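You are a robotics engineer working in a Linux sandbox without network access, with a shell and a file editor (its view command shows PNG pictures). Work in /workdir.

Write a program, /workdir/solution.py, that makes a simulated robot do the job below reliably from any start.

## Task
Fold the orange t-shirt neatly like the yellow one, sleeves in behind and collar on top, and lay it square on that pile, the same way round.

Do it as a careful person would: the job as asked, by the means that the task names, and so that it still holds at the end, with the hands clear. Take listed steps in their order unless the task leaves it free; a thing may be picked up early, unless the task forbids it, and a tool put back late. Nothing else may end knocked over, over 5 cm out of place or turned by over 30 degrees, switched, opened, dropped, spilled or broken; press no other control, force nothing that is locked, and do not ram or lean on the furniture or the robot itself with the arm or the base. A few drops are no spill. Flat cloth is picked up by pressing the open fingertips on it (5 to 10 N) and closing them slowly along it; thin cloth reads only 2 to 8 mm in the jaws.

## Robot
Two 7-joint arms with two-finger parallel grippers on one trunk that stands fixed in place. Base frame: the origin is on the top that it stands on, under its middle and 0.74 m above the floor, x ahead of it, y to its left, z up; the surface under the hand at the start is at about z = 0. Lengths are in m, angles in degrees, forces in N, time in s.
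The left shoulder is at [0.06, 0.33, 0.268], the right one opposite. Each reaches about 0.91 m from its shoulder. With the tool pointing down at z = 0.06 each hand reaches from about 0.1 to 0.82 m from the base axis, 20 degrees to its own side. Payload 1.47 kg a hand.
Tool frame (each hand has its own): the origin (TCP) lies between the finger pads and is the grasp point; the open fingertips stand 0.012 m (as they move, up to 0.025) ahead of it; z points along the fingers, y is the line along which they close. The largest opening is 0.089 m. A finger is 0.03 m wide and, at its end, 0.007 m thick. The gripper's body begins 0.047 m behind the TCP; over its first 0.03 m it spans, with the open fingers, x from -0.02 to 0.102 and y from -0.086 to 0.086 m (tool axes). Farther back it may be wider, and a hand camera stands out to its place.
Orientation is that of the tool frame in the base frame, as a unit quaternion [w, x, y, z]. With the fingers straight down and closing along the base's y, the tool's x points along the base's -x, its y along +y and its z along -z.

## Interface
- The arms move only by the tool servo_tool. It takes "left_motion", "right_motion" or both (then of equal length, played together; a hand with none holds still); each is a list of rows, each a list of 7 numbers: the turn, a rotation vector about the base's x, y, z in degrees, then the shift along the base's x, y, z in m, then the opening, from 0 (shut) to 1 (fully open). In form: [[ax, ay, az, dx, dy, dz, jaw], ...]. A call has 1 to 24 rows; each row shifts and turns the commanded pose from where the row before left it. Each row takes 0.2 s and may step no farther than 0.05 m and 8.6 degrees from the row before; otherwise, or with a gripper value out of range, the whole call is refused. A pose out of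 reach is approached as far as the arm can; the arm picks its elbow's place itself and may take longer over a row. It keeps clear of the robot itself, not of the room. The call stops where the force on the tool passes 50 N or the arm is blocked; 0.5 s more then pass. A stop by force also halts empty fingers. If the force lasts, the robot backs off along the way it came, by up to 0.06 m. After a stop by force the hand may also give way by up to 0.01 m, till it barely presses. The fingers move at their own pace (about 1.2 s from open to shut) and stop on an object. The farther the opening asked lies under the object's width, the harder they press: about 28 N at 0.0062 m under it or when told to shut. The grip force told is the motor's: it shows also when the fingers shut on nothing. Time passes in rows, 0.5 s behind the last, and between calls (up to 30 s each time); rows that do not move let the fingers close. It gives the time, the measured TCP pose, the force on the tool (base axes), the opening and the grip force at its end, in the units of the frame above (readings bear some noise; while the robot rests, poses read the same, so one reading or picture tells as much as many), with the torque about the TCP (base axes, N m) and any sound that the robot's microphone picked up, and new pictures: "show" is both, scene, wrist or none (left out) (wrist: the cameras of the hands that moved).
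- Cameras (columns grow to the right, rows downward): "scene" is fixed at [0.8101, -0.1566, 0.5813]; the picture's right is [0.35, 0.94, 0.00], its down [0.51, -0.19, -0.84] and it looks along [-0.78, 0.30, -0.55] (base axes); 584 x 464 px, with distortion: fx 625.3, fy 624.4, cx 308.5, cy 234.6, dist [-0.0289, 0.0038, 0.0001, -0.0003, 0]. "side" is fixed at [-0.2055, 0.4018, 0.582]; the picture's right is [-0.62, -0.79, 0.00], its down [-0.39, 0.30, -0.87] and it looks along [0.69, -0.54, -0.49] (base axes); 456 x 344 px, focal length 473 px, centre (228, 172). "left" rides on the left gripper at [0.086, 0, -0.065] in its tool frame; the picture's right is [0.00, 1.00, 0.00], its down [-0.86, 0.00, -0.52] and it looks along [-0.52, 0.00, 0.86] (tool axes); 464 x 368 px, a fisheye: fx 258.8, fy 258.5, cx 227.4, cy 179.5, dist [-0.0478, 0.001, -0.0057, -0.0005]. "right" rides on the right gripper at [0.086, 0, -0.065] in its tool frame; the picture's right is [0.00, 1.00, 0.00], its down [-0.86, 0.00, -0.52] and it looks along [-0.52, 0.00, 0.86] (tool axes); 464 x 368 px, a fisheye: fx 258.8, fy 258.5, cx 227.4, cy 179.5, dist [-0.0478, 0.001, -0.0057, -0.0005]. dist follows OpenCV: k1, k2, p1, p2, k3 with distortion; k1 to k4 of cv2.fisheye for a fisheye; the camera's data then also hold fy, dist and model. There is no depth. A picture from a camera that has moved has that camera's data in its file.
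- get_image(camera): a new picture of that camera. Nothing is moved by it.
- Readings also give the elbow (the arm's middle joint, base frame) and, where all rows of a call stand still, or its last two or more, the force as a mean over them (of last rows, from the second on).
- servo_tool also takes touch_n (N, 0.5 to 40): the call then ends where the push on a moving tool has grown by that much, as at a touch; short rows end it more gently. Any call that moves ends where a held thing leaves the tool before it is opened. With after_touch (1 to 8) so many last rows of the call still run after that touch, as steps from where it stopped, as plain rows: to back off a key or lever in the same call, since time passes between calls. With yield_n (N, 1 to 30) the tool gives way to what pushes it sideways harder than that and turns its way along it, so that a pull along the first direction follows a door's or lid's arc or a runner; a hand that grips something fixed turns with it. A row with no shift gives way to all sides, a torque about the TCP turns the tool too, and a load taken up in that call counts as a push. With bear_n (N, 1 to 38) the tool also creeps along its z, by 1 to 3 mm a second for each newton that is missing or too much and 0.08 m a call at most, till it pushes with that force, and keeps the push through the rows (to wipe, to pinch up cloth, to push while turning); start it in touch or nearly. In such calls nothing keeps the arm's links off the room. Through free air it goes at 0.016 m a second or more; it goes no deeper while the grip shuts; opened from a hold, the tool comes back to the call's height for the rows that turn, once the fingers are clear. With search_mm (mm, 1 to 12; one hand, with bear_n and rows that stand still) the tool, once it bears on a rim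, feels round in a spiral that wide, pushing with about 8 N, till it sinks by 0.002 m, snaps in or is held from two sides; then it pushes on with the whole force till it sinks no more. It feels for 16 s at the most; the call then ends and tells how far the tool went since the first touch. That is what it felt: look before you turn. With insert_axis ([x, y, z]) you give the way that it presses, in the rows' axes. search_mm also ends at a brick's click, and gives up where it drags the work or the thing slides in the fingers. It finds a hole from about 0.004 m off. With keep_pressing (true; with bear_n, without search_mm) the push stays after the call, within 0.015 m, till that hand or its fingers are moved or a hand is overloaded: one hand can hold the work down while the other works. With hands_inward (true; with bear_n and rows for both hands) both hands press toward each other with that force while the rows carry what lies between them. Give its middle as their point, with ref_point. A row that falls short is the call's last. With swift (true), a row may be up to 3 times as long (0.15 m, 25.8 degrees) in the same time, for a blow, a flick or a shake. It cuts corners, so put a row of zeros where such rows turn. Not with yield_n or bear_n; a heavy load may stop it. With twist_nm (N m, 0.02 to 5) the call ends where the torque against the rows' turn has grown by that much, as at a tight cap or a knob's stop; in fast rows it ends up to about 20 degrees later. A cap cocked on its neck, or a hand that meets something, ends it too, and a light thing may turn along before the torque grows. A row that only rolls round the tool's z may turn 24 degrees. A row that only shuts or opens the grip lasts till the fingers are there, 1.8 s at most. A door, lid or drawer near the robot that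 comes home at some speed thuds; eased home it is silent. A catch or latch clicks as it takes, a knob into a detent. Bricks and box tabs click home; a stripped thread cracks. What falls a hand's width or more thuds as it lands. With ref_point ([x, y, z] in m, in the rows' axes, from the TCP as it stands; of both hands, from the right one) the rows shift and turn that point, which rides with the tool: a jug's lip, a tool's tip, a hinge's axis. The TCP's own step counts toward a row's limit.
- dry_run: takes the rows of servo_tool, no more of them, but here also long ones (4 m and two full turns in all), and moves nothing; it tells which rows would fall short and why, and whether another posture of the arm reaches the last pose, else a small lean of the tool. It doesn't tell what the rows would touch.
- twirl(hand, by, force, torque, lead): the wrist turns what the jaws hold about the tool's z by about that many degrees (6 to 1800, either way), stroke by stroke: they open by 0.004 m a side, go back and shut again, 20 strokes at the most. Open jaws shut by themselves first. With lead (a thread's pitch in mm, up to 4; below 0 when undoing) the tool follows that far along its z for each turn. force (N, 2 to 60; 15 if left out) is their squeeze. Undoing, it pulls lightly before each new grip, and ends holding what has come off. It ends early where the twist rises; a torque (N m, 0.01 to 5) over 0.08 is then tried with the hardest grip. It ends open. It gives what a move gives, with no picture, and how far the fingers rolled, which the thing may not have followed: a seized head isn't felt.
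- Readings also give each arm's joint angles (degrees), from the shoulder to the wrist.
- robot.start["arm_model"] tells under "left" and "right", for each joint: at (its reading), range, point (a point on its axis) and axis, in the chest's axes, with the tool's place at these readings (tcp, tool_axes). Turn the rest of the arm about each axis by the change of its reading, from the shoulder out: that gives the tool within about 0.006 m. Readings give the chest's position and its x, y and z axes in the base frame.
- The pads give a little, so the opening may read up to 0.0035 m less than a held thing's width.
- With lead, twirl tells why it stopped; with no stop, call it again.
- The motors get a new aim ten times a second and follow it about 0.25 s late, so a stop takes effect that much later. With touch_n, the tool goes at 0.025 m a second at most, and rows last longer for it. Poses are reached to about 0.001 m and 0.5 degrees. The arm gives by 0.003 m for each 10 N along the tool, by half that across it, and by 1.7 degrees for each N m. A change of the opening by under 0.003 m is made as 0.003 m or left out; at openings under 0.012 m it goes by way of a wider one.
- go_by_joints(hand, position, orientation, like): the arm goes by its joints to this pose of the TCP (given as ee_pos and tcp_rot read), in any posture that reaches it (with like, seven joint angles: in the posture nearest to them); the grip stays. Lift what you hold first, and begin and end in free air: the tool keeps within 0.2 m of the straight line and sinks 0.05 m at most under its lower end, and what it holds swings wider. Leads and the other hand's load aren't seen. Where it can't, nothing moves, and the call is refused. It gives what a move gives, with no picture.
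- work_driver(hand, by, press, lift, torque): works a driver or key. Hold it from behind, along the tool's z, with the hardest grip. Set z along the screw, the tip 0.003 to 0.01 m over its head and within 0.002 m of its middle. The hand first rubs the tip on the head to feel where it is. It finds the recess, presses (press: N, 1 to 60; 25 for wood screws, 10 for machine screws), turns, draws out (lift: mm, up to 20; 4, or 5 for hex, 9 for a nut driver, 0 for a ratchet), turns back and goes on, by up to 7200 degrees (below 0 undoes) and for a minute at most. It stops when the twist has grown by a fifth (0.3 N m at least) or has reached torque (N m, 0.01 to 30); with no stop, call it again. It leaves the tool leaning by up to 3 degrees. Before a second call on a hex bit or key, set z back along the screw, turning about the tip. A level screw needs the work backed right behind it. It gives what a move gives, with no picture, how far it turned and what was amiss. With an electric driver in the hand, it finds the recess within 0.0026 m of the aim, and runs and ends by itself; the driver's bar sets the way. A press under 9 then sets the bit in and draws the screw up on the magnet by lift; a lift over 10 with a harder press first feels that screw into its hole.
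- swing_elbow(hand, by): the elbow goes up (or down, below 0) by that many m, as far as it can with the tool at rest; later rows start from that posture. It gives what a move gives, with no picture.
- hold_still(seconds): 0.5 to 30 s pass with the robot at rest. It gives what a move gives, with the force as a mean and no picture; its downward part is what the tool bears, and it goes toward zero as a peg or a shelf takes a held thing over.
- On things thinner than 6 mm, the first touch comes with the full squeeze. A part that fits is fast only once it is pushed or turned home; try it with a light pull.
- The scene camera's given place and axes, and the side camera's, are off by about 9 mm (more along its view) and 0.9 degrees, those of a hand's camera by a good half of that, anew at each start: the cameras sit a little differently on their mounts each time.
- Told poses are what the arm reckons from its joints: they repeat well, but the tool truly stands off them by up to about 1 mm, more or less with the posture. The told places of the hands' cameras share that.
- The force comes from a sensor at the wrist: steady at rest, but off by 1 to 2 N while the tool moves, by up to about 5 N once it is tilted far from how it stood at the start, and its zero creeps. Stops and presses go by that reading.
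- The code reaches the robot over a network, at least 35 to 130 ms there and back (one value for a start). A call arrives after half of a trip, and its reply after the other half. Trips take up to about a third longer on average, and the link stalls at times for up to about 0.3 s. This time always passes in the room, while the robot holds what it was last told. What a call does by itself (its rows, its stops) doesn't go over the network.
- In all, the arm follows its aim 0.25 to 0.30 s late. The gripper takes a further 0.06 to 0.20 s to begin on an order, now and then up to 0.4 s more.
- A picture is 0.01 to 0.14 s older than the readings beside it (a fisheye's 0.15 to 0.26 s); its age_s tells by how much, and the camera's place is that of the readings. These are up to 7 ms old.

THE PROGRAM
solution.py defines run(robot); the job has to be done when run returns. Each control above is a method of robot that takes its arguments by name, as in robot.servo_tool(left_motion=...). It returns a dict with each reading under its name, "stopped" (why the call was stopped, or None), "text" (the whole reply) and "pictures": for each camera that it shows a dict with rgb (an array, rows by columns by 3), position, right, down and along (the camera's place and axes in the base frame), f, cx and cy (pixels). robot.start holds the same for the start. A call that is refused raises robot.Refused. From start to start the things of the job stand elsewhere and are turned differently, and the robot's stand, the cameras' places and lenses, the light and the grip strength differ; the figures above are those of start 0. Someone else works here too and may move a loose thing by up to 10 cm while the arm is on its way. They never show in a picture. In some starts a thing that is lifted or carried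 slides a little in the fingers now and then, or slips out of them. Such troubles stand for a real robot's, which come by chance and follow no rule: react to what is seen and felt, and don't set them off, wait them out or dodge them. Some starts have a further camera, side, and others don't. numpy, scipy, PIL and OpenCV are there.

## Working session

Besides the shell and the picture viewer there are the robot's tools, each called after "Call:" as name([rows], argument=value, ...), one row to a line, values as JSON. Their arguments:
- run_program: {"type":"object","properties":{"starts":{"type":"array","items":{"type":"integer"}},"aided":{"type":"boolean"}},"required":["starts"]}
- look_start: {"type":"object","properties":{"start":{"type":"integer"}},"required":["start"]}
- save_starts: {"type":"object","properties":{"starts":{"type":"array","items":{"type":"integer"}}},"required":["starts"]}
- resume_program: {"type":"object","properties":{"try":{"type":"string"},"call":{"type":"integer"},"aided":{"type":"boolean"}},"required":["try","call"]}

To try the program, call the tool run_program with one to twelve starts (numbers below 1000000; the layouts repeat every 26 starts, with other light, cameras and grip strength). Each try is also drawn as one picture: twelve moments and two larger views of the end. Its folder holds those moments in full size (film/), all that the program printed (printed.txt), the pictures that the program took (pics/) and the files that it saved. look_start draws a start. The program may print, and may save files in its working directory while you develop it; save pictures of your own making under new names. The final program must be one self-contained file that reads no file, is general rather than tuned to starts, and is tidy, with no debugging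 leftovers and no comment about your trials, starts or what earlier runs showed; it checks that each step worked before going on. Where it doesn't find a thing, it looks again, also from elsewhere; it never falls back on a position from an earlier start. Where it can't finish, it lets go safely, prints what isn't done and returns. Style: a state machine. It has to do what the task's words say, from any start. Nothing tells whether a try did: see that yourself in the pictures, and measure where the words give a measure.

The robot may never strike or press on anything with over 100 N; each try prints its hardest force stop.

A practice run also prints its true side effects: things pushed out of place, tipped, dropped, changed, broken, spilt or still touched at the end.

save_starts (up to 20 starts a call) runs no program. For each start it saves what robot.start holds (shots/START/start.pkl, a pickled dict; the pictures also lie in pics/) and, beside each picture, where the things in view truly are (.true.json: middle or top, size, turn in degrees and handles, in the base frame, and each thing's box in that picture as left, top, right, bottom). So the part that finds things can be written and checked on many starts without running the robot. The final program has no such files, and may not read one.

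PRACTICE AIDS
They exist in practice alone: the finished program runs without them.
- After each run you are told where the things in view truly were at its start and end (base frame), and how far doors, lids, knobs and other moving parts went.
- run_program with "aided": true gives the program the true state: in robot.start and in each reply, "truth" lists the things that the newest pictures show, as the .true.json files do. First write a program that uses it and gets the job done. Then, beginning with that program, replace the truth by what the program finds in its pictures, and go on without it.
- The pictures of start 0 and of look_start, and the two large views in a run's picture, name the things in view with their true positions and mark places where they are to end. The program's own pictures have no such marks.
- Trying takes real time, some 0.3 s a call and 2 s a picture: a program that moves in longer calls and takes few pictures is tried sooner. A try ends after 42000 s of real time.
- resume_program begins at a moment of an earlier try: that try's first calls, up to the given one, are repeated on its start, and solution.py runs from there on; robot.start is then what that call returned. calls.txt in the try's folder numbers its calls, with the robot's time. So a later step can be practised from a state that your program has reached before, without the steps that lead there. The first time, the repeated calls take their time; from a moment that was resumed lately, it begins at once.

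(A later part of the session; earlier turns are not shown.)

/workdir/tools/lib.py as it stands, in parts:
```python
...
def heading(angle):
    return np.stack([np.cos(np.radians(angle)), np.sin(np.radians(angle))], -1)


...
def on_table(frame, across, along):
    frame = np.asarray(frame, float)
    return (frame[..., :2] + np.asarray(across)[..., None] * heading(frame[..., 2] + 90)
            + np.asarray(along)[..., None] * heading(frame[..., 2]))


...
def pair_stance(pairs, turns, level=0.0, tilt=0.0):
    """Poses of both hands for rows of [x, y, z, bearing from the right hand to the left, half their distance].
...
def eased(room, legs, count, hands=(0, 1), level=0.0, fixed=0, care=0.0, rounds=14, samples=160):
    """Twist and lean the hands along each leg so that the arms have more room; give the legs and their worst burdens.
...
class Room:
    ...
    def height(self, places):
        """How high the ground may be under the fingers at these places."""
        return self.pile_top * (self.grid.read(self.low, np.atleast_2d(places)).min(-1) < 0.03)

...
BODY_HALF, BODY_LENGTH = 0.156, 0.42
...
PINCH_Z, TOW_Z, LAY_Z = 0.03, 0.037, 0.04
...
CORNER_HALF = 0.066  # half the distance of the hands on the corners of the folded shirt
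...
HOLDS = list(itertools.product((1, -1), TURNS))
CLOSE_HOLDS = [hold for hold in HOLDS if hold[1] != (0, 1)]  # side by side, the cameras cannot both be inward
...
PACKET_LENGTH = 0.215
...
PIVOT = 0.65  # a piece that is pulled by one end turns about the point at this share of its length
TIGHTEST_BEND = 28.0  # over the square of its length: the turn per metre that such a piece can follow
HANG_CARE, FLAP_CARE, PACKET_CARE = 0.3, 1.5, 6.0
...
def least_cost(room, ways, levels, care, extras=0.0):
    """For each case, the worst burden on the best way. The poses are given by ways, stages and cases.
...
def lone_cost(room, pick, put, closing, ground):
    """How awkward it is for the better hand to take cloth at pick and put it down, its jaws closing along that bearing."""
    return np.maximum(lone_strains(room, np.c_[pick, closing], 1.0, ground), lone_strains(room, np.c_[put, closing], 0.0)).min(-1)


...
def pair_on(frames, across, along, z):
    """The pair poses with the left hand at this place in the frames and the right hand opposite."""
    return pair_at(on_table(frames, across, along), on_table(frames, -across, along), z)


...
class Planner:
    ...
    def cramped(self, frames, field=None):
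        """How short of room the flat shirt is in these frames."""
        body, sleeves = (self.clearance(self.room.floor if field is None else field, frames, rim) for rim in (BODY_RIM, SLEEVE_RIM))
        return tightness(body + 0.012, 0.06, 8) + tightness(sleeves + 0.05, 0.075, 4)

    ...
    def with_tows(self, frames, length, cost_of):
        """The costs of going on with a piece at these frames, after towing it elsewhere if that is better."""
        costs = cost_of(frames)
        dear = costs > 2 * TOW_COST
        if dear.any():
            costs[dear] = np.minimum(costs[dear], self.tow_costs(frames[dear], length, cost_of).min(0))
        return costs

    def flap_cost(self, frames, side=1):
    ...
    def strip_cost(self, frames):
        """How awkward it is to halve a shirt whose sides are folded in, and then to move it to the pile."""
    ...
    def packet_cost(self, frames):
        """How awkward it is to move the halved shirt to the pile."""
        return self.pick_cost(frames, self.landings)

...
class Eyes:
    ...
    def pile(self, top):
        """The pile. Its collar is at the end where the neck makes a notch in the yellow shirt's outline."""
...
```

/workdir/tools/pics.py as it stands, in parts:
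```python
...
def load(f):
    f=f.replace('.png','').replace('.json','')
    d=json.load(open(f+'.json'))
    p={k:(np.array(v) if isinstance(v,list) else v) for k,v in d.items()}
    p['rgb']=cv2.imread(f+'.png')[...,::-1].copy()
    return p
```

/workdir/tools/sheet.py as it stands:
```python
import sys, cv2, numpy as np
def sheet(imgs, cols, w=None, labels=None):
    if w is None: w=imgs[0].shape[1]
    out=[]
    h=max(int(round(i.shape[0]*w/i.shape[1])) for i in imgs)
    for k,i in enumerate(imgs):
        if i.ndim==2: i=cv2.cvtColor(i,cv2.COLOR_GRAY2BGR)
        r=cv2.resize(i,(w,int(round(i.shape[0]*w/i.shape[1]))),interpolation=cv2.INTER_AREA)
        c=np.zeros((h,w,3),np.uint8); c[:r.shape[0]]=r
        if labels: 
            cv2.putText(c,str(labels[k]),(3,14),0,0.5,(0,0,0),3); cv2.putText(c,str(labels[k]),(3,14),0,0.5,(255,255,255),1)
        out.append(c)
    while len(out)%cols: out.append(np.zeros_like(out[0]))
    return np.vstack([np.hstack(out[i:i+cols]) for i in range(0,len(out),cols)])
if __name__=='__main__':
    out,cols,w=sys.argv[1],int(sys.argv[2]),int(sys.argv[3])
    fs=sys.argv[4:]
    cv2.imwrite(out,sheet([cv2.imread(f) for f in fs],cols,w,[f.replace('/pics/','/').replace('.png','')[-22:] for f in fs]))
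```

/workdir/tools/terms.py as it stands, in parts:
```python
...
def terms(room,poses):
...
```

```bash
cd /workdir && python tools/hangs.py 029 hem,edge,tips,shoulders 209 222 | sed 's/ tw .* w\[/ w[/' | cut -c1-150; grep "SETBACK\|STATE" runs/029_start222/log.txt | cut -c1-50 | awk '{printf "%s; ", $2 " " $3 " " $4}' | sed 's/inspect [0-9.]* ; //g' | cut -c1-1800; python - <<'EOF'
import sys,glob,cv2; sys.path.insert(0,'tools')
from sheet import sheet
import re
ims=[];L=[]
for s in (209,222):
    f=sorted(glob.glob(f'runs/029_start{s}/k*look*'),key=lambda f:int(re.search(r'/k(\d+)',f)[1]))[:30]
    print(s,len(f))
    ims+=[cv2.imread(x) for x in f]; L+=[f'{s}:{i}' for i in range(len(f))]
cv2.imwrite('view/a.png',sheet(ims,10,156,L))
EOF
```

```text
29_209  1 tips b0.18 tilt   5  26 /  5  25 / 25   2 w[6.  6.5] t0.136 -> 0.45 0.94 0.971 c0.74 s 0 U err  -54  284  154 
29_209  2 edge b0.45 tilt   4   4 / 80  62 /  6   8 w[4.5 4.7] t0.123 -> 0.77 0.96 0.948 c0.94 s10 d err  -10  -22   -1 
29_209  3 hem b0.77 tilt   1   2 / 76  16 / 14  39 w[5.3 4. ] t0.152 -> 0.28 1.01 1.042 c0.31 s 0 d err   12   -3    8 the cloth slipped from the fing
29_209  4 tips b0.33 tilt  24  33 /  3   3 /  2  13 w[4.5 2.7] t0.180 -> 0.26 1.03 0.997 c0.45 s 0 d err   51  206 -156 
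29_209  5 edge b0.26 tilt   2  16 / 33 116 / 13  18 w[5.3 2.5] t0.139 -> 0.65 0.95 0.920 c0.89 s 0 d err   -9  -26   -3 
29_209  6 hem b0.65 tilt  11  33 / 34  94 /  -   - w[3.5 4.5] t0.000 -> 0.15 0.99 0.991 c0.32 s 0 d err   41  244  -32 stopped in row 22 (right hand):
29_209  7 tips b0.15 tilt   9  34 / 13   4 /  9  22 w[6.7 5.3] t0.147 -> 0.28 0.94 0.984 c0.60 s 0 U err    2  239 -174 
29_209  8 edge b0.28 tilt   8  12 / 73  16 / 21  28 w[4.5 5.3] t0.136 -> 0.46 1.00 1.007 c0.77 s 0 d err  -20  -77   17 
29_209  9 edge b0.46 tilt  27  16 / 48  42 / 12  33 w[1.5 2. ] t0.124 -> 0.55 0.97 0.967 c0.88 s 0 U err  -48  -16    6 
29_209 10 edge b0.55 tilt  10  21 / 79  65 /  7   8 w[3.5 3.5] t0.101 -> 0.53 0.97 0.970 c0.88 s 2 d err  -26  356  169 
29_209 11 tips b0.53 tilt  26  20 /  2  17 / 25   9 w[3.2 7.3] t0.219 -> 0.27 0.99 0.998 c0.40 s 0 d err  -83  237  164 
29_209 12 edge b0.27 tilt  32   9 /  -   - /  -   - w[0.  2.5] t0.000 -> 0.28 0.98 1.007 c0.38 s 0 d err  189   68   74 the fingers caught no cloth
29_209 13 edge b0.28 tilt   0   0 / 43  93 / 16  18 w[4.7 5.3] t0.150 -> 0.36 0.98 0.998 c0.69 s 0 U err -134  170   99 
29_209 14 edge b0.36 tilt   8  33 / 79  10 / 23  28 w[6.5 2. ] t0.144 -> 0.62 0.97 0.949 c0.92 s10 U err    4  -39   10 
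29_209 15 tips b0.62 tilt   7   6 /  0  17 / 29   1 w[7.3 7.3] t0.196 -> 0.31 1.02 1.017 c0.47 s 0 U err  -17  229  174 
29_209 16 edge b0.31 tilt   6   6 /  -   - /  -   - w[0. 0.] t0.000 -> 0.20 1.01 0.994 c0.47 s 1 U err   51  -71 -147 the fingers caught no cloth
29_209 17 edge b0.20 tilt   7   7 /  -   - /  -   - w[0. 0.] t0.000 -> 0.21 1.02 1.006 c0.47 s 1 U err   50  -79 -146 the fingers caught no cloth
29_209 18 tips b0.26 tilt   0  17 / 64  17 / 17  32 w[5.5 7.3] t0.195 -> 0.39 0.96 1.010 c0.45 s 0 d err   22  218 -174 
29_209 19 edge b0.39 tilt   9   8 / 70  59 /  6  13 w[2.7 2.5] t0.142 -> 0.56 1.00 1.004 c0.82 s 0 d err   -3  -20    0 
29_209 20 edge b0.56 tilt  31  15 / 33 112 / 11  20 w[4.  2.5] t0.151 -> 0.79 0.95 0.990 c0.96 s 2 d err  -35  379  161 
29_209 21 shou b0.79 tilt  10  33 / 17  17 / 38  14 w[3.2 4. ] t0.139 -> 0.92 1.01 1.014 c0.98 s39 d err    4  360 -179 
29_209 22 hem b0.92 tilt   6   8 / 73   8 / 15  29 w[1.5 1.5] t0.155 -> 0.90 1.00 1.026 c0.98 s36 d err    7   -2    2 
29_222  1 tips b0.23 tilt   4  18 / 12   8 / 12  20 w[5.3 6.8] t0.146 -> 0.51 0.94 1.019 c0.74 s 0 d err   62  301 -159 
29_222  2 hem b0.51 tilt   3  15 /  4  15 / 14  12 w[3.4 2.7] t0.139 -> 0.91 1.02 1.026 c0.98 s30 d err   14  -28    5 
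29_222  3 hem b0.91 tilt  18  11 / 17  11 / 12  48 w[4.2 4.2] t0.152 -> 0.90 1.01 1.042 c0.98 s33 d err   -7  -19    2 
29_222  4 shou b0.90 tilt  14  12 /  -   - /  -   - w[0.  2.7] t0.000 -> 0.91 1.02 1.038 c0.98 s32 d err  458 -124  -72 the fingers caught no cloth
29_222  5 hem b0.91 tilt  24  20 / 13  17 / 18  15 w[5.3 2.3] t0.146 -> 0.76 0.96 0.938 c0.96 s19 U err   15  -14    3 
29_222  6 shou b0.76 tilt   3   2 / 28   6 / 20  11 w[4.2 2.3] t0.159 -> 0.47 0.94 0.999 c0.83 s11 d err   -1  321  179 
29_222  7 edge b0.47 tilt   3   3 /  3  15 / 12  14 w[6.5 3.4] t0.137 -> 0.80 0.99 0.949 c0.96 s 3 U err   -5  -30    2 
29_222  8 hem b0.80 tilt  10  15 / 38   2 /  1   5 w[3.4 5.3] t0.147 -> 0.73 0.95 0.920 c0.95 s37 U err   -1   -6    0 
29_222  9 hem b0.73 tilt   2   2 / 64   1 /  7   4 w[6.8 5.3] t0.142 -> 0.75 0.95 0.964 c0.96 s 9 U err    2  -27    3 
29_222 10 hem b0.75 tilt   6  21 /  1  16 / 13  13 w[4.6 4.2] t0.136 -> 0.80 1.00 1.015 c0.97 s33 d err  -13  -29    7 
29_222 11 hem b0.80 tilt   7  15 /  1  15 / 20  13 w[6.5 2.7] t0.149 -> 0.89 1.01 1.040 c0.98 s 7 d err   -1  -24    3 
29_222 12 hem b0.89 tilt   9  12 /  1  14 / 19  13 w[2.7 4.2] t0.148 -> 0.90 1.01 1.052 c0.98 s14 d err    1  -23    1 
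29_222 13 hem b0.90 tilt   8  11 / 13  44 / 27  30 w[4.2 5.7] t0.154 -> 0.91 1.02 1.043 c0.98 s10 d err   -1  -22    1 
29_222 14 tips b0.62 tilt  25   1 /  2  16 /  9   1 w[4.9 4.9] t0.225 -> 0.29 0.99 0.994 c0.52 s 0 d err  124  140 -129 
29_222 15 edge b0.29 tilt   0   0 / 60  30 / 25  24 w[3.  4.6] t0.159 -> 0.40 1.04 1.016 c0.85 s 0 d err   -8  -18    2 
29_222 16 edge b0.40 tilt  29   6 /  -   - /  -   - w[2.3 0. ] t0.000 -> 0.40 0.97 0.980 c0.85 s67 d err  115  320 -158 the fingers caught no cloth
29_222 17 edge b0.40 tilt  13  30 / 20  29 /  9  16 w[5.3 3. ] t0.099 -> 0.40 0.96 0.988 c0.63 s 0 d err  -48  365  153 
prepare 0.0 ; gauge 34.2 ; spread 102.6 ; spread 155.3 ; spread 210.4 ; spread 263.6 ; the fingers caught; spread 336.5 ; spread 423.2 ; spread 474.4 ; spread 525.5 ; spread 572.0 ; spread 633.0 ; fold_side 691.7 ; the arms cannot; spread 705.2 ; no free way; spread 775.0 ; no free way; spread 846.9 ; fold_side 905.3 ; fold_side 980.7 ; the arms cannot; spread 994.1 ; spread 1082.7 ; spread 1202.8 ; the fingers caught; spread 1260.0 ; spread 1319.8 ; no free way; no free way; no free way; no free way; no free way; no free way; no free way; no free way; no free way; no free way; no free way; no free way; no free way; 
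209 26
222 20
```

View /workdir/view/a.png

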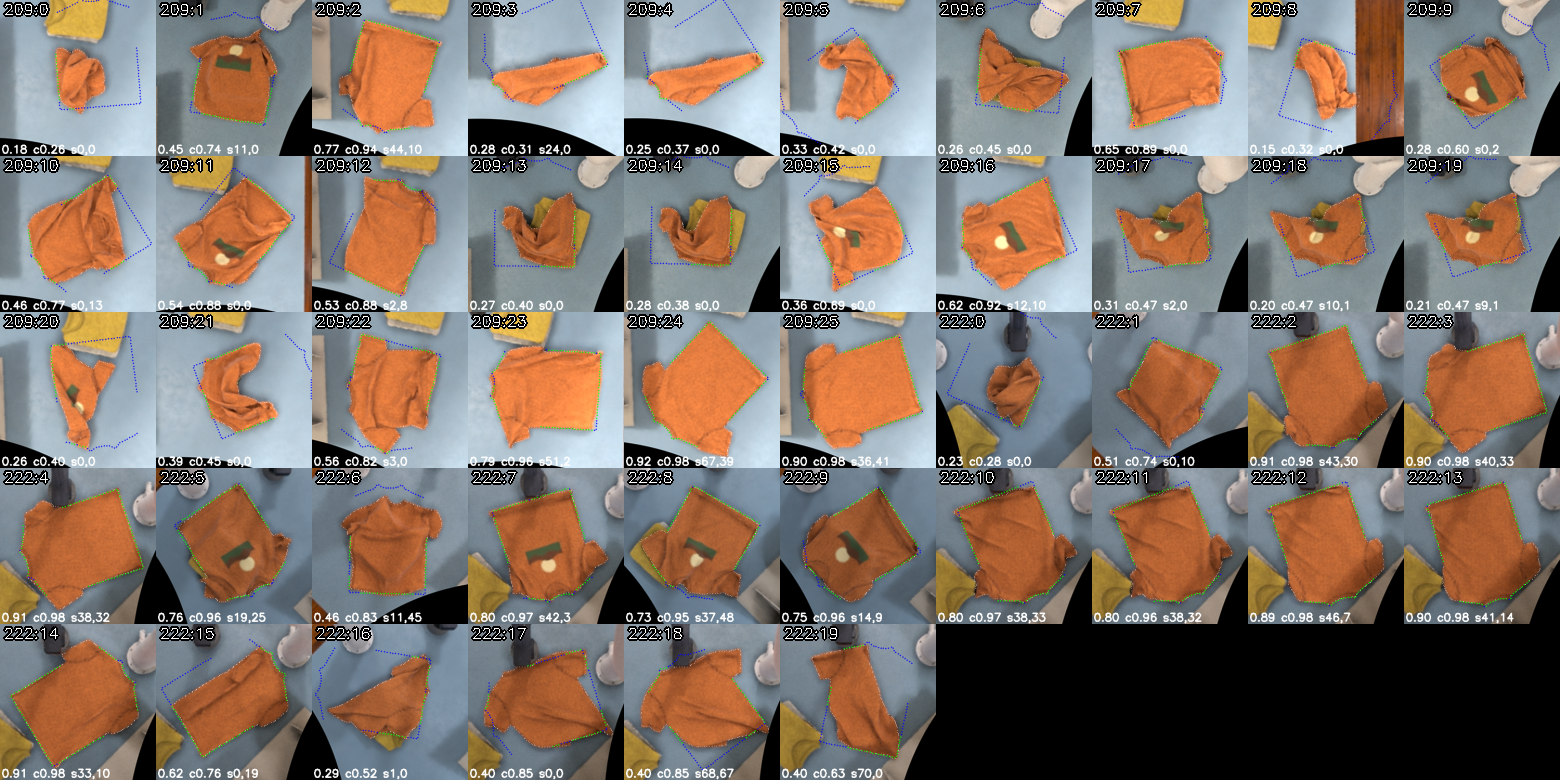

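```bash
cd /workdir && cat tools/why.py tools/terms.py; grep "^fit" runs/029_start222/log.txt | cut -c1-60,100-200 | sed -n 3,16p; awk '/STATE fold_side/{p=1} /STATE inspect/{p=0} p' runs/029_start222/log.txt | grep -v "  mv\|pic" | cut -c1-260 | head -50
```

```text
"""why.py RUN start:kind:n : why halve / stack plans are blocked in the model"""
import sys; sys.path.insert(0,'/workdir/tools')
import lib; from lib import *
from replan import stashed
from terms import terms
class Grab(Exception): pass
def plans_of(room,call):
    e=type('E',(),{'room':room}); h=Hands(None,e); got={}
    def c(plans,care=0,**k): got['p']=list(plans); got['care']=care; raise Grab
    h.choose=c
    try: call(h)
    except Grab: pass
    return got['p'],got['care']
def show(room,plans,care,n=4):
    for p in plans[:n]:
        path,w=eased_path(room,p[1],p[2],care=care); P=np.concatenate(path)
        print('  %.0f'%w,[len(l) for l in path],P[0,:,3].round(),terms(room,P))
def halve(room,frame):
    across=np.array([.066,-.066]); a,b=(on_table(frame,across,u) for u in (.008,.37))
    return plans_of(room,lambda h:h.fold([(0,[(np.r_[s,PINCH_Z+.002],np.r_[e,.05],.135) for s,e in zip(a,b)])],PACKET_CARE/2))
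def stack(room,pile,frame,half=.071):
    def call(h):
        plans=[]
        for side,turns in CLOSE_HOLDS:
            pick=pair_on(frame,side*half,.016,PINCH_Z+.006); course=pile.landing(-side,half)
            plans.append(h.hanging(0,pick,pair_on(frame,side*half,.09,course[0,2]),course,turns))
        h.carry(plans)
    return plans_of(room,call)
if __name__=='__main__':
    for s,f in ((202,[.405,.356,243.5]),(185,[.472,.284,236.9]),(193,[.157,.358,2.7])):
        r,p,_=stashed('026',s); r.add_pile(p); print(s); show(r,*halve(r,np.array(f)))
    for s,f in ((203,[.338,.127,190.6]),(203,[.437,.224,208]),(183,[.614,.173,281])):
        r,p,_=stashed('026',s); r.add_pile(p); print(s,p.frame); show(r,*stack(r,p,np.array(f)))
import sys; sys.path.insert(0,'/workdir/tools')
from lib import *
def terms(room,poses):
    out={}; B=[]
    for hand in (0,1):
        p=poses[:,hand]; balls,span=arm_balls(hand,p); B.append(balls); low,high=WRIST_RANGE[hand]; o=p[:,:2]-SHOULDERS[hand,:2]; turn=p[:,3]-bearing(o); n=len(HAND_BALLS); h='LR'[hand]
        out.update({h+'far':UPPER_ARM+FOREARM-.008-span,h+'near':span-LEAST_REACH,h+'rad':norm(o)-np.interp(abs((p[:,4:]*heading(bearing(o)+90)).sum(-1)),(0,15),LEAST_RADIUS),h+'wrist':np.minimum(turn-low,high-turn)/1000,
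          h+'post':rod_gap(balls,POST)-.005,h+'othercol':rod_gap(balls,COLUMNS[1-hand])-.005,h+'col':rod_gap(balls[:,:n],COLUMNS[hand])-.005,h+'tall':room.tall_gap(balls,STRAY_RADII)-.005,h+'low':room.low_gap(balls,BARE_RADII)})
    g=ball_gaps(B[0],B[1]); a=len(HAND_BALLS)+1
    out['arms']=g.min((1,2)); out['elbow']=np.minimum(g[:,a:].min((1,2)),g[:,:,a:].min((1,2)))-.015
    return ' '.join(f'{k}@{v.argmin()}={v.min()*1000:.0f}' for k,v in out.items() if v.min()<.006)
fit [ 0.046  0.003 19.801] [1.018 1.026] 0.907 0.982 [43.36  0.9 1.  1. ] foldcost 150.172
fit [  0.135   0.264 287.214] [1.011 1.042] 0.903 0.982 [39.0.7 1.  1.  1. ] foldcost 131.997
fit [  0.131   0.258 288.396] [1.024 1.038] 0.906 0.981 [38.0.7 0.9 1.  1. ] foldcost 37.628
fit [ 0.152 -0.271 32.584] [0.962 0.938] 0.763 0.963 [18.88 0.9 1.  0.7] foldcost 200.0
fit [  0.576  -0.201 178.576] [0.94  0.999] 0.465 0.828 [10.0.  0.  0.7 0.8] foldcost 200.0
fit [ 0.049 -0.016 17.086] [0.992 0.949] 0.796 0.965 [42.   0.8 0.9 0.9] foldcost 161.633
fit [  0.191   0.03  330.151] [0.953 0.92 ] 0.729 0.947 [37..2 1.  0.9 0.9] foldcost 200.0
fit [  0.235   0.027 302.739] [0.951 0.964] 0.751 0.958 [14..8 0.3 0.8 0.9] foldcost 200.0
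fit [ 0.052 -0.023 21.673] [0.997 1.015] 0.8 0.966 [37.92 32.9 0.9 0.9] foldcost 167.132
fit [ 0.051 -0.024 21.928] [0.997 1.018] 0.797 0.964 [37.8 3.9 0.9 0.9] foldcost 168.858
fit [ 0.054 -0.01  18.162] [1.01 1.04] 0.89 0.98 [45.72  6.6 0.9 0.9] foldcost 150.256
fit [ 0.055 -0.008 16.371] [1.006 1.052] 0.896 0.982 [41.44  1.  1.  0.9] foldcost 146.001
fit [  0.339  -0.097 121.253] [1.017 1.043] 0.91 0.982 [33.1.  1.  1.  0.9] foldcost 161.448
fit [  0.331  -0.1   121.355] [0.987 1.041] 0.617 0.763 [ 0.0.3 1.  0.  1. ] foldcost 171.884
STATE fold_side 691.7
side [ 0.051 -0.024 21.836] [0.996 1.02 ] 0.799 [38.4  33.28] extents [[154, 156, 157, 157, 202, 214, 154], [167, 158, 156, 156, 195, 215, 165]] -0.007 0.425
flap 1 0.146 0.029 to 0.036
flap 1 0.206 0.315 to -0.006
flap 1 0.201 0.322 to -0.001
flap 1 0.203 0.291 to -0.003
flap 1 0.171 0.317 to 0.029
choose [[5, 140], [5, 137]]
choose [[8, 137], [10, 137], [11, 137], [11, 137]]
SETBACK the arms cannot make this move 
STATE fold_side 905.3
side [  0.339  -0.098 121.317] [1.017 1.045] 0.921 [32.28  9.92] extents [[160, 159, 159, 160, 192, 195, 192], [170, 159, 160, 158, 172, 179, 174]] -0.002 0.435
flap 1 0.153 0.016 to 0.029
flap 1 0.189 0.307 to 0.012
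flap 1 0.186 0.338 to 0.014
flap 1 0.191 0.285 to 0.01
flap 1 0.153 0.311 to 0.047
choose [[5, 3], [5, 3], [5, 3], [5, 3], [12, 3]]
dry left hand would fall short: row 14 (row 14: the arm would meet the robot's body; short by 0.031 m and 10.0 degrees; another posture of the arm reaches the last pose)
dry left hand would fall short: row 10 (row 10: the arm would meet the robot's body; short by 0.031 m and 10.0 degrees; another posture of the arm reaches the last pose)
choose [[12, 3], [12, 3], [12, 3]]
dry left hand would fall short: row 13 (row 13: the arm would meet the robot's body; short by 0.032 m and 9.0 degrees; another posture of the arm reaches the last pose)
dry left hand would fall short: row 10 (row 10: the arm would meet the robot's body; short by 0.032 m and 9.0 degrees; another posture of the arm reaches the last pose)
STATE fold_side 980.7
side [  0.328  -0.102 121.046] [1.016 1.042] 0.928 [ 0.   17.76] extents [[77, 79, 79, 80, 77, 85, 90], [163, 158, 159, 160, 181, 186, 178]] -0.003 0.432
flap -1 -0.154 0.018 to -0.037
flap -1 -0.178 0.319 to -0.03
flap -1 -0.174 0.342 to -0.035
flap -1 -0.177 0.296 to -0.032
flap -1 -0.145 0.32 to -0.064
choose [[10, 182], [10, 180], [10, 182], [11, 181]]
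SETBACK the arms cannot make this move 
```

```bash
cd /workdir && cat > /tmp/f14.py <<'EOF'
import sys,pickle; sys.path.insert(0,'/workdir/tools')
import lib; from lib import *
from terms import terms
k=int(sys.argv[1]); p=pickle.load(open(f'/tmp/pl{k}.pkl','rb')); r=p.room
F=p.frames; lay=np.min([p.lay['hem',a,b] for a,b in HOLDS],0)
print('frames',len(F),'cramped ok',(p.cramped(F)<100).sum(),'lay ok',(lay<100).sum())
G=F[p.cramped(F)<100]; L=lay[p.cramped(F)<100]
def lone(fr,side,g):
    a,u=g; pick=on_table(fr,side*a,u); put=on_table(fr,side*(p.pile.width-a),u)
    return lone_cost(r,pick,put,fr[:,2]+90,r.height(pick[:,None]))
for d in np.unique(G[:,2]):
    m=G[:,2]==d; g=G[m]
    row=[f'dir {d:3.0f} n {m.sum():2d} lay {(L[m]<100).sum():2d}']
    for side in(1,-1):
        row.append('| corner '+' '.join('%2d'%(lone(g,side,x)<100).sum() for x in((.15,.018),(.15,.06),(.15,.1)))+' sleeve '+' '.join('%2d'%(lone(g,side,x)<100).sum() for x in((.19,.295),(.15,.3),(.15,.25),(.14,.35)))+' flap %2d'%(p.flap_cost(g,side)<100).sum())
    s=p.strip_cost(g); t=p.with_tows(g,BODY_LENGTH,p.strip_cost)
    print(*row,'| strip',(s<100).sum(),'tow',(t<100).sum())
EOF
python /tmp/f14.py 14 & python /tmp/f14.py 22 > /tmp/o22; wait; cat /tmp/o22
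```

```text
frames 2000 cramped ok 73 lay ok 1508
dir   0 n  3 lay  1 | corner  1  2  3 sleeve  1  3  3  1 flap  0 | corner  1  3  3 sleeve  3  3  3  3 flap  1 | strip 0 tow 3
dir  15 n  5 lay  5 | corner  3  5  5 sleeve  5  5  5  3 flap  3 | corner  2  5  5 sleeve  5  5  5  5 flap  2 | strip 2 tow 2
dir  30 n  3 lay  0 | corner  1  2  2 sleeve  3  3  3  3 flap  1 | corner  3  3  3 sleeve  3  3  3  3 flap  3 | strip 0 tow 0
dir  45 n  2 lay  0 | corner  0  1  1 sleeve  2  2  2  2 flap  0 | corner  2  2  2 sleeve  2  2  2  2 flap  2 | strip 0 tow 1
dir 105 n  8 lay  2 | corner  8  8  8 sleeve  8  8  7  8 flap  8 | corner  4  7  7 sleeve  2  5  7  3 flap  0 | strip 1 tow 1
dir 120 n  8 lay  7 | corner  6  8  8 sleeve  4  7  6  7 flap  3 | corner  4  8  8 sleeve  2  5  6  6 flap  1 | strip 2 tow 3
dir 135 n  6 lay  2 | corner  3  6  6 sleeve  2  4  6  5 flap  1 | corner  2  3  3 sleeve  1  3  3  4 flap  0 | strip 1 tow 2
dir 150 n  2 lay  0 | corner  2  2  2 sleeve  0  0  2  0 flap  0 | corner  0  1  2 sleeve  1  2  2  2 flap  0 | strip 0 tow 2
dir 210 n  1 lay  0 | corner  1  1  1 sleeve  1  1  1  1 flap  1 | corner  1  1  1 sleeve  1  1  1  1 flap  1 | strip 0 tow 0
dir 225 n  3 lay  0 | corner  1  3  3 sleeve  3  3  3  3 flap  1 | corner  1  3  3 sleeve  3  3  3  3 flap  1 | strip 0 tow 0
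dir 240 n  1 lay  0 | corner  0  1  1 sleeve  1  1  1  1 flap  0 | corner  1  1  1 sleeve  0  1  1  0 flap  0 | strip 0 tow 0
dir 255 n  1 lay  0 | corner  0  1  1 sleeve  1  1  1  1 flap  0 | corner  0  1  1 sleeve  0  0  0  0 flap  0 | strip 0 tow 0
dir 285 n  7 lay  3 | corner  2  4  4 sleeve  4  5  5  4 flap  2 | corner  3  7  7 sleeve  4  6  4  7 flap  2 | strip 0 tow 1
dir 300 n  7 lay  5 | corner  3  5  6 sleeve  6  7  7  7 flap  3 | corner  6  7  7 sleeve  7  7  7  7 flap  6 | strip 1 tow 1
dir 315 n 11 lay  8 | corner  3  5  5 sleeve  2  5  5  8 flap  1 | corner  9 10  8 sleeve 11 11 11 11 flap  9 | strip 3 tow 3
dir 330 n  4 lay  0 | corner  3  4  4 sleeve  0  2  4  2 flap  0 | corner  2  0  2 sleeve  4  4  4  4 flap  2 | strip 0 tow 3
dir 345 n  1 lay  0 | corner  1  1  1 sleeve  1  1  1  1 flap  1 | corner  0  0  0 sleeve  1  1  1  1 flap  0 | strip 0 tow 1
frames 2000 cramped ok 1259 lay ok 393
dir   0 n 52 lay  2 | corner 42 52 52 sleeve 48 52 52 52 flap 38 | corner 44 52 52 sleeve 43 49 52 43 flap 31 | strip 0 tow 9
dir  15 n 50 lay  0 | corner 43 50 50 sleeve 42 50 50 50 flap 28 | corner 41 45 48 sleeve 37 43 48 42 flap 33 | strip 0 tow 21
dir  30 n 38 lay  0 | corner 35 37 37 sleeve 33 38 38 38 flap 17 | corner 33 38 38 sleeve 30 36 36 37 flap 29 | strip 0 tow 19
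dir  45 n 39 lay  0 | corner 39 39 39 sleeve 39 39 39 39 flap 24 | corner 33 39 38 sleeve 38 39 38 39 flap 33 | strip 0 tow 23
dir  60 n 43 lay  0 | corner 43 43 43 sleeve 43 43 43 43 flap 32 | corner 39 41 40 sleeve 43 43 43 43 flap 39 | strip 0 tow 23
dir  75 n 68 lay  0 | corner 66 68 67 sleeve 66 67 65 68 flap 55 | corner 49 55 60 sleeve 66 67 63 68 flap 49 | strip 2 tow 25
dir  90 n 66 lay  3 | corner 66 66 66 sleeve 65 66 65 66 flap 60 | corner 57 61 64 sleeve 66 66 66 66 flap 57 | strip 4 tow 30
dir 105 n 62 lay 10 | corner 61 62 62 sleeve 62 62 62 62 flap 61 | corner 55 62 62 sleeve 62 62 62 62 flap 55 | strip 3 tow 19
dir 120 n 55 lay 11 | corner 53 55 55 sleeve 55 55 55 55 flap 53 | corner 44 54 55 sleeve 52 54 55 55 flap 42 | strip 0 tow 9
dir 135 n 52 lay  3 | corner 46 52 52 sleeve 52 52 52 52 flap 46 | corner 34 50 52 sleeve 50 52 52 52 flap 34 | strip 0 tow 0
dir 150 n 43 lay  0 | corner 34 40 43 sleeve 43 43 43 43 flap 34 | corner 29 42 43 sleeve 38 43 43 43 flap 26 | strip 0 tow 0
dir 165 n 45 lay  0 | corner 32 40 44 sleeve 44 45 45 45 flap 32 | corner 35 45 45 sleeve 40 45 45 45 flap 32 | strip 0 tow 0
dir 180 n 47 lay  0 | corner 33 37 42 sleeve 44 46 46 46 flap 33 | corner 44 47 47 sleeve 42 47 47 46 flap 40 | strip 0 tow 0
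dir 195 n 57 lay  0 | corner 34 46 50 sleeve 49 54 57 54 flap 34 | corner 56 56 56 sleeve 57 57 57 57 flap 56 | strip 0 tow 0
dir 210 n 58 lay  0 | corner 38 50 51 sleeve 43 51 56 52 flap 30 | corner 57 57 58 sleeve 58 58 58 58 flap 57 | strip 0 tow 0
dir 225 n 56 lay  0 | corner 40 54 56 sleeve 44 52 53 48 flap 36 | corner 51 56 56 sleeve 56 56 56 56 flap 51 | strip 0 tow 0
dir 240 n 61 lay  2 | corner 50 61 61 sleeve 44 54 57 55 flap 37 | corner 57 61 61 sleeve 61 61 61 61 flap 57 | strip 0 tow 0
dir 255 n 72 lay 10 | corner 70 72 72 sleeve 60 64 69 61 flap 58 | corner 71 72 72 sleeve 70 71 69 72 flap 70 | strip 1 tow 1
dir 270 n 74 lay 15 | corner 72 74 74 sleeve 72 73 74 68 flap 71 | corner 74 74 74 sleeve 73 74 73 74 flap 68 | strip 2 tow 2
dir 285 n 60 lay 16 | corner 60 60 60 sleeve 60 60 60 60 flap 60 | corner 60 60 60 sleeve 60 60 60 60 flap 50 | strip 4 tow 5
dir 300 n 41 lay 16 | corner 35 41 41 sleeve 41 41 41 41 flap 35 | corner 41 41 41 sleeve 41 41 41 41 flap 30 | strip 0 tow 1
dir 315 n 34 lay 11 | corner 29 34 34 sleeve 34 34 34 34 flap 29 | corner 33 34 34 sleeve 31 34 34 31 flap 15 | strip 0 tow 4
dir 330 n 40 lay 17 | corner 36 40 40 sleeve 40 40 40 40 flap 36 | corner 30 38 40 sleeve 28 36 40 32 flap 16 | strip 0 tow 0
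dir 345 n 46 lay 17 | corner 39 46 46 sleeve 46 46 46 46 flap 39 | corner 38 45 45 sleeve 37 43 43 40 flap 23 | strip 0 tow 2
```

```bash
cd /workdir && cat > /tmp/f22.py <<'EOF'
import sys,pickle,time; sys.path.insert(0,'/workdir/tools')
import lib; from lib import *
for k in map(int,sys.argv[1:]):
    p=pickle.load(open(f'/tmp/pl{k}.pkl','rb')); r=p.room
    F=p.frames; lay=np.min([p.lay['hem',a,b] for a,b in HOLDS],0); G=F[(p.cramped(F)<100)&(lay<100)]
    def st(stages,fr):
        ways=[[pair_stance(pair_on(fr,side*CORNER_HALF,a,z),t,l) for a,z,l in stages] for side,t in CLOSE_HOLDS]
        return least_cost(r,ways,[l for *_,l in stages],PACKET_CARE/2)<100
    S=((0.008, LAY_Z, 1.0), (0.37, LAY_Z, 0.0), (0.19, 0.14, 0.5))
    cre=np.c_[on_table(G,0,BODY_LENGTH-PACKET_LENGTH),G[:,2]]
    cols=dict(pick=st(S[:1],G),put=st(S[1:2],G),mid=st(S[2:],G),halve=st(S,G),packet=p.packet_cost(cre)<100,ptow=p.with_tows(cre,PACKET_LENGTH,p.packet_cost)<100,strip=p.strip_cost(G)<100,tow=p.with_tows(G,BODY_LENGTH,p.strip_cost)<100)
    old=lib.tow_courses
    def tc(length):
        bends = [*itertools.product((-1, 0, 1), repeat=2), (0.5, 0.5), (-0.5, -0.5)]
        for travel, bend in itertools.product((0.06, 0.12, 0.2, 0.3,.42,.56), bends):
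            turns = np.r_[0, np.cumsum(np.repeat(bend, 4))] / 8 * min(TIGHTEST_BEND * travel / length ** 2, 110)
            pivots = np.r_[[[0, 0]], np.cumsum(heading((turns[1:] + turns[:-1]) / 2), 0)] * -travel / 8
            yield np.c_[pivots + PIVOT * length * (heading(0) - heading(turns)), turns]
    lib.tow_courses=tc; cols['long']=p.with_tows(G,BODY_LENGTH,p.strip_cost)<100
    lib.TIGHTEST_BEND=45; cols['sharp']=p.with_tows(G,BODY_LENGTH,p.strip_cost)<100; lib.TIGHTEST_BEND=28; lib.tow_courses=old
    print(k,len(G),{a:int(b.sum()) for a,b in cols.items()})
    for d in np.unique(G[:,2]):
        m=G[:,2]==d; print('  ',d,m.sum(),[int(b[m].sum()) for b in cols.values()])
EOF
python /tmp/f22.py 14 & python /tmp/f22.py 22 > /tmp/o22; wait; cat /tmp/o22; grep -h -A3 "^tows\|^tow " runs/029_*/log.txt | grep -v "  mv\|^--" | cut -c1-170 | head -40
```

```text
14 33 {'pick': 8, 'put': 32, 'mid': 33, 'halve': 8, 'packet': 17, 'ptow': 33, 'strip': 8, 'tow': 9, 'long': 9, 'sharp': 9}
   0.0 1 [0, 1, 1, 0, 1, 1, 0, 1, 1, 1]
   15.0 5 [2, 5, 5, 2, 0, 5, 2, 2, 2, 2]
   105.0 2 [0, 2, 2, 0, 0, 2, 0, 0, 0, 0]
   120.0 7 [2, 7, 7, 2, 0, 7, 2, 2, 2, 2]
   135.0 2 [0, 2, 2, 0, 0, 2, 0, 0, 0, 0]
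   285.0 3 [0, 3, 3, 0, 3, 3, 0, 0, 0, 0]
   300.0 5 [1, 4, 5, 1, 5, 5, 1, 1, 1, 1]
   315.0 8 [3, 8, 8, 3, 8, 8, 3, 3, 3, 3]
22 133 {'pick': 30, 'put': 54, 'mid': 131, 'halve': 6, 'packet': 31, 'ptow': 121, 'strip': 6, 'tow': 11, 'long': 11, 'sharp': 11}
   0.0 2 [0, 0, 2, 0, 0, 2, 0, 1, 1, 1]
   90.0 3 [0, 3, 3, 0, 3, 3, 0, 0, 0, 0]
   105.0 10 [3, 9, 10, 3, 10, 10, 3, 3, 3, 3]
   120.0 11 [0, 8, 11, 0, 11, 11, 0, 1, 1, 1]
   135.0 3 [0, 0, 3, 0, 1, 3, 0, 0, 0, 0]
   240.0 2 [0, 2, 2, 0, 2, 2, 0, 0, 0, 0]
   255.0 10 [1, 10, 10, 1, 1, 6, 1, 1, 1, 1]
   270.0 15 [1, 15, 15, 1, 0, 7, 1, 1, 1, 1]
   285.0 16 [1, 7, 16, 1, 0, 16, 1, 2, 2, 2]
   300.0 16 [3, 0, 16, 0, 0, 16, 0, 0, 0, 0]
   315.0 11 [5, 0, 9, 0, 0, 11, 0, 1, 1, 1]
   330.0 17 [8, 0, 17, 0, 3, 17, 0, 0, 0, 0]
   345.0 17 [8, 0, 17, 0, 0, 17, 0, 1, 1, 1]
tows 28.976 [42. 43. 43. 43. 43. 44.]
choose [[0, 9], [0, 8], [0, 9], [0, 10], [10, 9]]
tows 100.0 [22. 23. 24. 25. 25. 25.]
STATE tow 1693.3
choose [[22, 0]]
tow 0 [  0.606   0.098   0.037 280.781] [  0.438   0.201   0.037 335.781]
tow 1 [  0.523  -0.349   0.037 104.182] [  0.109  -0.486   0.076 -30.846]
tow 1 [ 0.501 -0.393  0.037 80.93 ] [  0.082  -0.461   0.076 -32.928]
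tows 35.282 [279. 356. 915. 915. 915. 915.]
choose [[0, 132], [0, 133], [0, 134], [0, 137], [10, 130], [10, 130], [10, 135], [10, 132]]
SETBACK the arms cannot make this move 
STATE halve 313.1
tows 100.0 [269. 345. 915. 915. 915. 915.]
choose [[0, 132], [0, 133], [0, 133], [0, 136], [10, 130], [10, 131], [10, 132], [10, 132]]
SETBACK the arms cannot make this move 
STATE inspect 316.3
tows 43.799 [22. 22. 23. 26. 26. 26.]
STATE tow 656.3
choose [[22, 0]]
tow 1 [ 0.268  0.213  0.037 48.32 ] [ 0.276  0.084  0.037 84.664]
tows 100.0 [236. 297. 345. 365. 408. 411.]
SETBACK the arms cannot make this move 
STATE halve 1366.5
tows 100.0 [237. 295. 343. 363. 406. 409.]
SETBACK the arms cannot make this move 
STATE inspect 1368.7
```

```bash
cd /workdir && cat > /tmp/g22.py <<'EOF'
import sys,pickle,time; sys.path.insert(0,'/workdir/tools')
import lib; from lib import *
from terms import terms
for k in map(int,sys.argv[1:]):
    p=pickle.load(open(f'/tmp/pl{k}.pkl','rb')); r=p.room
    F=p.frames; lay=np.min([p.lay['hem',a,b] for a,b in HOLDS],0); G=F[(p.cramped(F)<100)&(lay<100)]
    G=G[np.argsort(G[:,2],kind='stable')][::max(len(G)//30,1)]
    for f in G:
        legs=np.array([pair_stance(np.repeat(pair_on(f,side*CORNER_HALF,.008,.032)[None],2,0),t,1.0) for side,t in CLOSE_HOLDS])
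        res,w=eased(r,legs,2,level=1.0,care=3,rounds=12,samples=100); b=w.argmin()
        print(k,f.round(2),'%.0f'%w[b],res[b,0,:,3:].round().astype(int).tolist(),terms(r,res[b,:1]).replace('@0',''))
EOF
export OMP_NUM_THREADS=1; python /tmp/g22.py 14 & python /tmp/g22.py 22 > /tmp/o22; wait; cat /tmp/o22
```

```text
14 [0.07 0.08 0.  ] 135 [[-73, -4, 13], [120, -16, 29]] Rpost=-15
14 [ 0.07 -0.   15.  ] 108 [[82, -1, -8], [113, -3, 7]] Lpost=-1 arms=1
14 [ 0.05  0.02 15.  ] 116 [[-76, 0, 0], [120, -5, 9]] Lpost=0 Rpost=-5
14 [ 0.05  0.05 15.  ] 131 [[-73, -1, 4], [120, -6, 10]] Rpost=-15
14 [ 0.07  0.02 15.  ] 5 [[-68, 0, 1], [118, -7, 12]] Lpost=2
14 [ 0.05 -0.   15.  ] 134 [[-76, 1, -6], [119, -2, 3]] Lpost=-16
14 [ 3.00e-01 -1.00e-01  1.05e+02] 310 [[197, -21, -6], [374, 10, 3]] Llow=-23
14 [ 3.30e-01 -1.00e-01  1.05e+02] 310 [[198, -16, -5], [375, 14, 4]] Llow=-23
14 [ 3.6e-01 -8.0e-02  1.2e+02] 177 [[205, 24, 11], [385, 28, 13]] Llow=-7 Rlow=3
14 [ 3.3e-01 -8.0e-02  1.2e+02] 228 [[185, -33, -3], [210, 8, 4]] Llow=-12
14 [ 3.6e-01 -1.1e-01  1.2e+02] 553 [[215, -21, -15], [372, -23, -5]] Llow=-23 Rlow=-13
14 [ 3.8e-01 -8.0e-02  1.2e+02] 246 [[207, -16, -8], [219, 7, 5]] Rlow=-14
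14 [ 3.0e-01 -8.0e-02  1.2e+02] 1 [[208, -12, -6], [387, 8, 4]] Llow=5
14 [ 3.3e-01 -1.1e-01  1.2e+02] 310 [[209, -14, -7], [384, 7, 3]] Llow=-23 Rlow=4
14 [ 3.6e-01 -6.0e-02  1.2e+02] 1 [[210, -10, -6], [387, 13, 6]] 
14 [ 4.00e-01 -2.00e-02  1.35e+02] 128 [[43, -3, -2], [74, 5, 19]] Rlow=-2
14 [ 3.70e-01 -5.00e-02  1.35e+02] 126 [[223, -6, -6], [250, 11, 31]] Rlow=-2
14 [1.70e-01 2.80e-01 2.85e+02] 209 [[164, -6, 2], [420, 10, 17]] Lnear=3 Ltall=-4 Rpost=-37 Rothercol=-12
14 [1.50e-01 2.50e-01 2.85e+02] 174 [[32, 28, 17], [185, -13, -1]] Lrad=-30 Lcol=2
14 [1.50e-01 2.80e-01 2.85e+02] 211 [[-10, -13, 2], [412, 10, 13]] Lcol=3 Ltall=-4 Rpost=-50 Rothercol=-20
14 [1.2e-01 2.8e-01 3.0e+02] 213 [[158, -26, 10], [245, 3, 6]] Ltall=-5 Rpost=-47 Rothercol=-41
14 [1.4e-01 2.6e-01 3.0e+02] 32 [[172, -17, 2], [104, -8, 32]] Ltall=-5 Rwrist=0 Rpost=5
14 [9.0e-02 2.8e-01 3.0e+02] 153 [[78, 7, 32], [173, -20, 3]] Lrad=-11 Rtall=1
14 [1.2e-01 2.6e-01 3.0e+02] 31 [[87, 1, 33], [171, -23, 4]] Lrad=5 Rtall=-0
14 [9.0e-02 2.6e-01 3.0e+02] 21 [[71, 11, 31], [186, -23, -2]] Lrad=1 Lpost=2 Rtall=-5
14 [1.00e-01 2.70e-01 3.15e+02] 147 [[78, 7, 32], [181, -19, 0]] Lrad=-8 Rothercol=3 Rtall=-2 elbow=3
14 [8.00e-02 2.50e-01 3.15e+02] 120 [[34, 27, 19], [187, -26, -3]] Lrad=1 Rothercol=-3 Rtall=2
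14 [1.00e-01 2.50e-01 3.15e+02] 42 [[158, -31, 12], [118, -16, 29]] Lrad=0 Rpost=4
14 [8.00e-02 2.20e-01 3.15e+02] 11 [[33, 20, 13], [192, -27, -6]] Rothercol=1
14 [5.00e-02 2.50e-01 3.15e+02] 153 [[41, 19, 16], [188, -33, -5]] Rothercol=-23 Rtall=-1
14 [1.30e-01 2.50e-01 3.15e+02] 12 [[39, 26, 21], [391, -12, -7]] Lrad=1 Rtall=2
14 [8.00e-02 2.70e-01 3.15e+02] 144 [[70, 11, 31], [190, -24, -4]] Lrad=1 Rothercol=-13 Rtall=-1
14 [8.00e-02 3.00e-01 3.15e+02] 286 [[73, 10, 32], [180, -22, 0]] Lrad=-14 Lcol=4 Rothercol=-16 Rtall=1
22 [0.39 0.2  0.  ] 254 [[288, 8, -24], [94, 0, -2]] Llow=-15
22 [ 5.2e-01 -4.0e-02  9.0e+01] 311 [[225, -23, -23], [317, 24, -23]] Ltall=-24 Rtall=-26
22 [6.30e-01 7.00e-02 1.05e+02] 20 [[224, -8, -8], [344, 32, -9]] Ltall=-1 Rtall=-2
22 [6.00e-01 1.00e-01 1.05e+02] 9 [[201, -9, -3], [362, 33, 1]] Rtall=-4
22 [  0.7    0.14 120.  ] 209 [[25, 1, 0], [368, 33, 4]] Rtall=-49
22 [  0.68   0.17 120.  ] 166 [[205, -5, -3], [357, 33, -2]] Rtall=-28 elbow=5
22 [6.8e-01 7.0e-02 1.2e+02] 179 [[255, -5, -18], [165, 16, -4]] Rtall=-27
22 [  0.7    0.28 135.  ] 180 [[56, -5, -8], [371, 32, 6]] Rfar=1 Rtall=-36
22 [  0.6   0.4 255. ] 323 [[169, -4, 1], [189, 33, 5]] Rfar=-89 elbow=2
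22 [  0.58   0.4  255.  ] 252 [[180, -12, 0], [408, 22, 25]] Rfar=-36 elbow=4
22 [2.80e-01 2.00e-01 2.55e+02] 312 [[-11, -11, 2], [157, -20, 9]] Llow=-23
22 [  0.6    0.44 270.  ] 319 [[333, 30, -15], [189, 33, 5]] Rfar=-165 Rtall=-5 arms=0
22 [  0.55   0.38 270.  ] 13 [[183, -11, -1], [215, 27, 19]] Rfar=0
22 [  0.62   0.44 270.  ] 430 [[176, -3, 0], [372, 32, 7]] Rfar=-107 elbow=-8
22 [  0.55   0.5  285.  ] 316 [[350, 32, -6], [200, 4, 1]] Rfar=-276 Rtall=-2
22 [  0.55   0.45 285.  ] 228 [[201, -12, -5], [238, 18, 28]] Rfar=-33
22 [  0.6    0.48 285.  ] 320 [[346, 32, -8], [208, 29, 15]] Rfar=-190 Rtall=-4 arms=1
22 [  0.6    0.43 285.  ] 244 [[200, -10, -4], [235, 19, 27]] Rfar=-37 Rtall=-2
22 [  0.55   0.46 300.  ] 203 [[216, -10, -7], [238, 17, 28]] Rfar=-27
22 [  0.55   0.53 300.  ] 317 [[187, 33, 4], [208, -10, -6]] Rfar=-370 Rtall=-4
22 [  0.52   0.51 300.  ] 315 [[215, -10, -7], [241, 16, 29]] Rfar=-59
22 [  0.52   0.43 300.  ] 7 [[214, -11, -7], [224, 24, 23]] Rfar=1
22 [  0.53   0.52 315.  ] 316 [[222, -8, -7], [236, 19, 27]] Rfar=-72
22 [  0.5    0.45 315.  ] 4 [[227, -11, -11], [233, 20, 26]] Rfar=5
22 [  0.5   0.4 315. ] 3 [[227, -12, -13], [228, 22, 24]] 
22 [  0.47   0.33 330.  ] 1 [[239, -10, -17], [241, 11, 20]] 
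22 [3.9e-01 2.8e-01 3.3e+02] 310 [[238, -11, -17], [240, 10, 17]] Rlow=-23
22 [4.2e-01 2.8e-01 3.3e+02] 308 [[245, -14, -30], [238, -4, -6]] Rlow=-19
22 [3.9e-01 2.6e-01 3.3e+02] 2 [[237, -12, -19], [240, 9, 15]] Rlow=2
22 [4.00e-01 2.50e-01 3.45e+02] 1 [[255, -6, -22], [255, 2, 8]] 
22 [4.00e-01 2.30e-01 3.45e+02] 1 [[255, -6, -20], [255, 2, 7]] 
22 [3.70e-01 2.80e-01 3.45e+02] 466 [[275, 3, -33], [251, -5, -14]] Llow=-8 Rlow=-17
22 [4.20e-01 2.80e-01 3.45e+02] 154 [[256, -3, -12], [234, 20, 27]] Rlow=-5
22 [4.20e-01 2.00e-01 3.45e+02] 1 [[257, -5, -23], [256, 0, 2]] 
```

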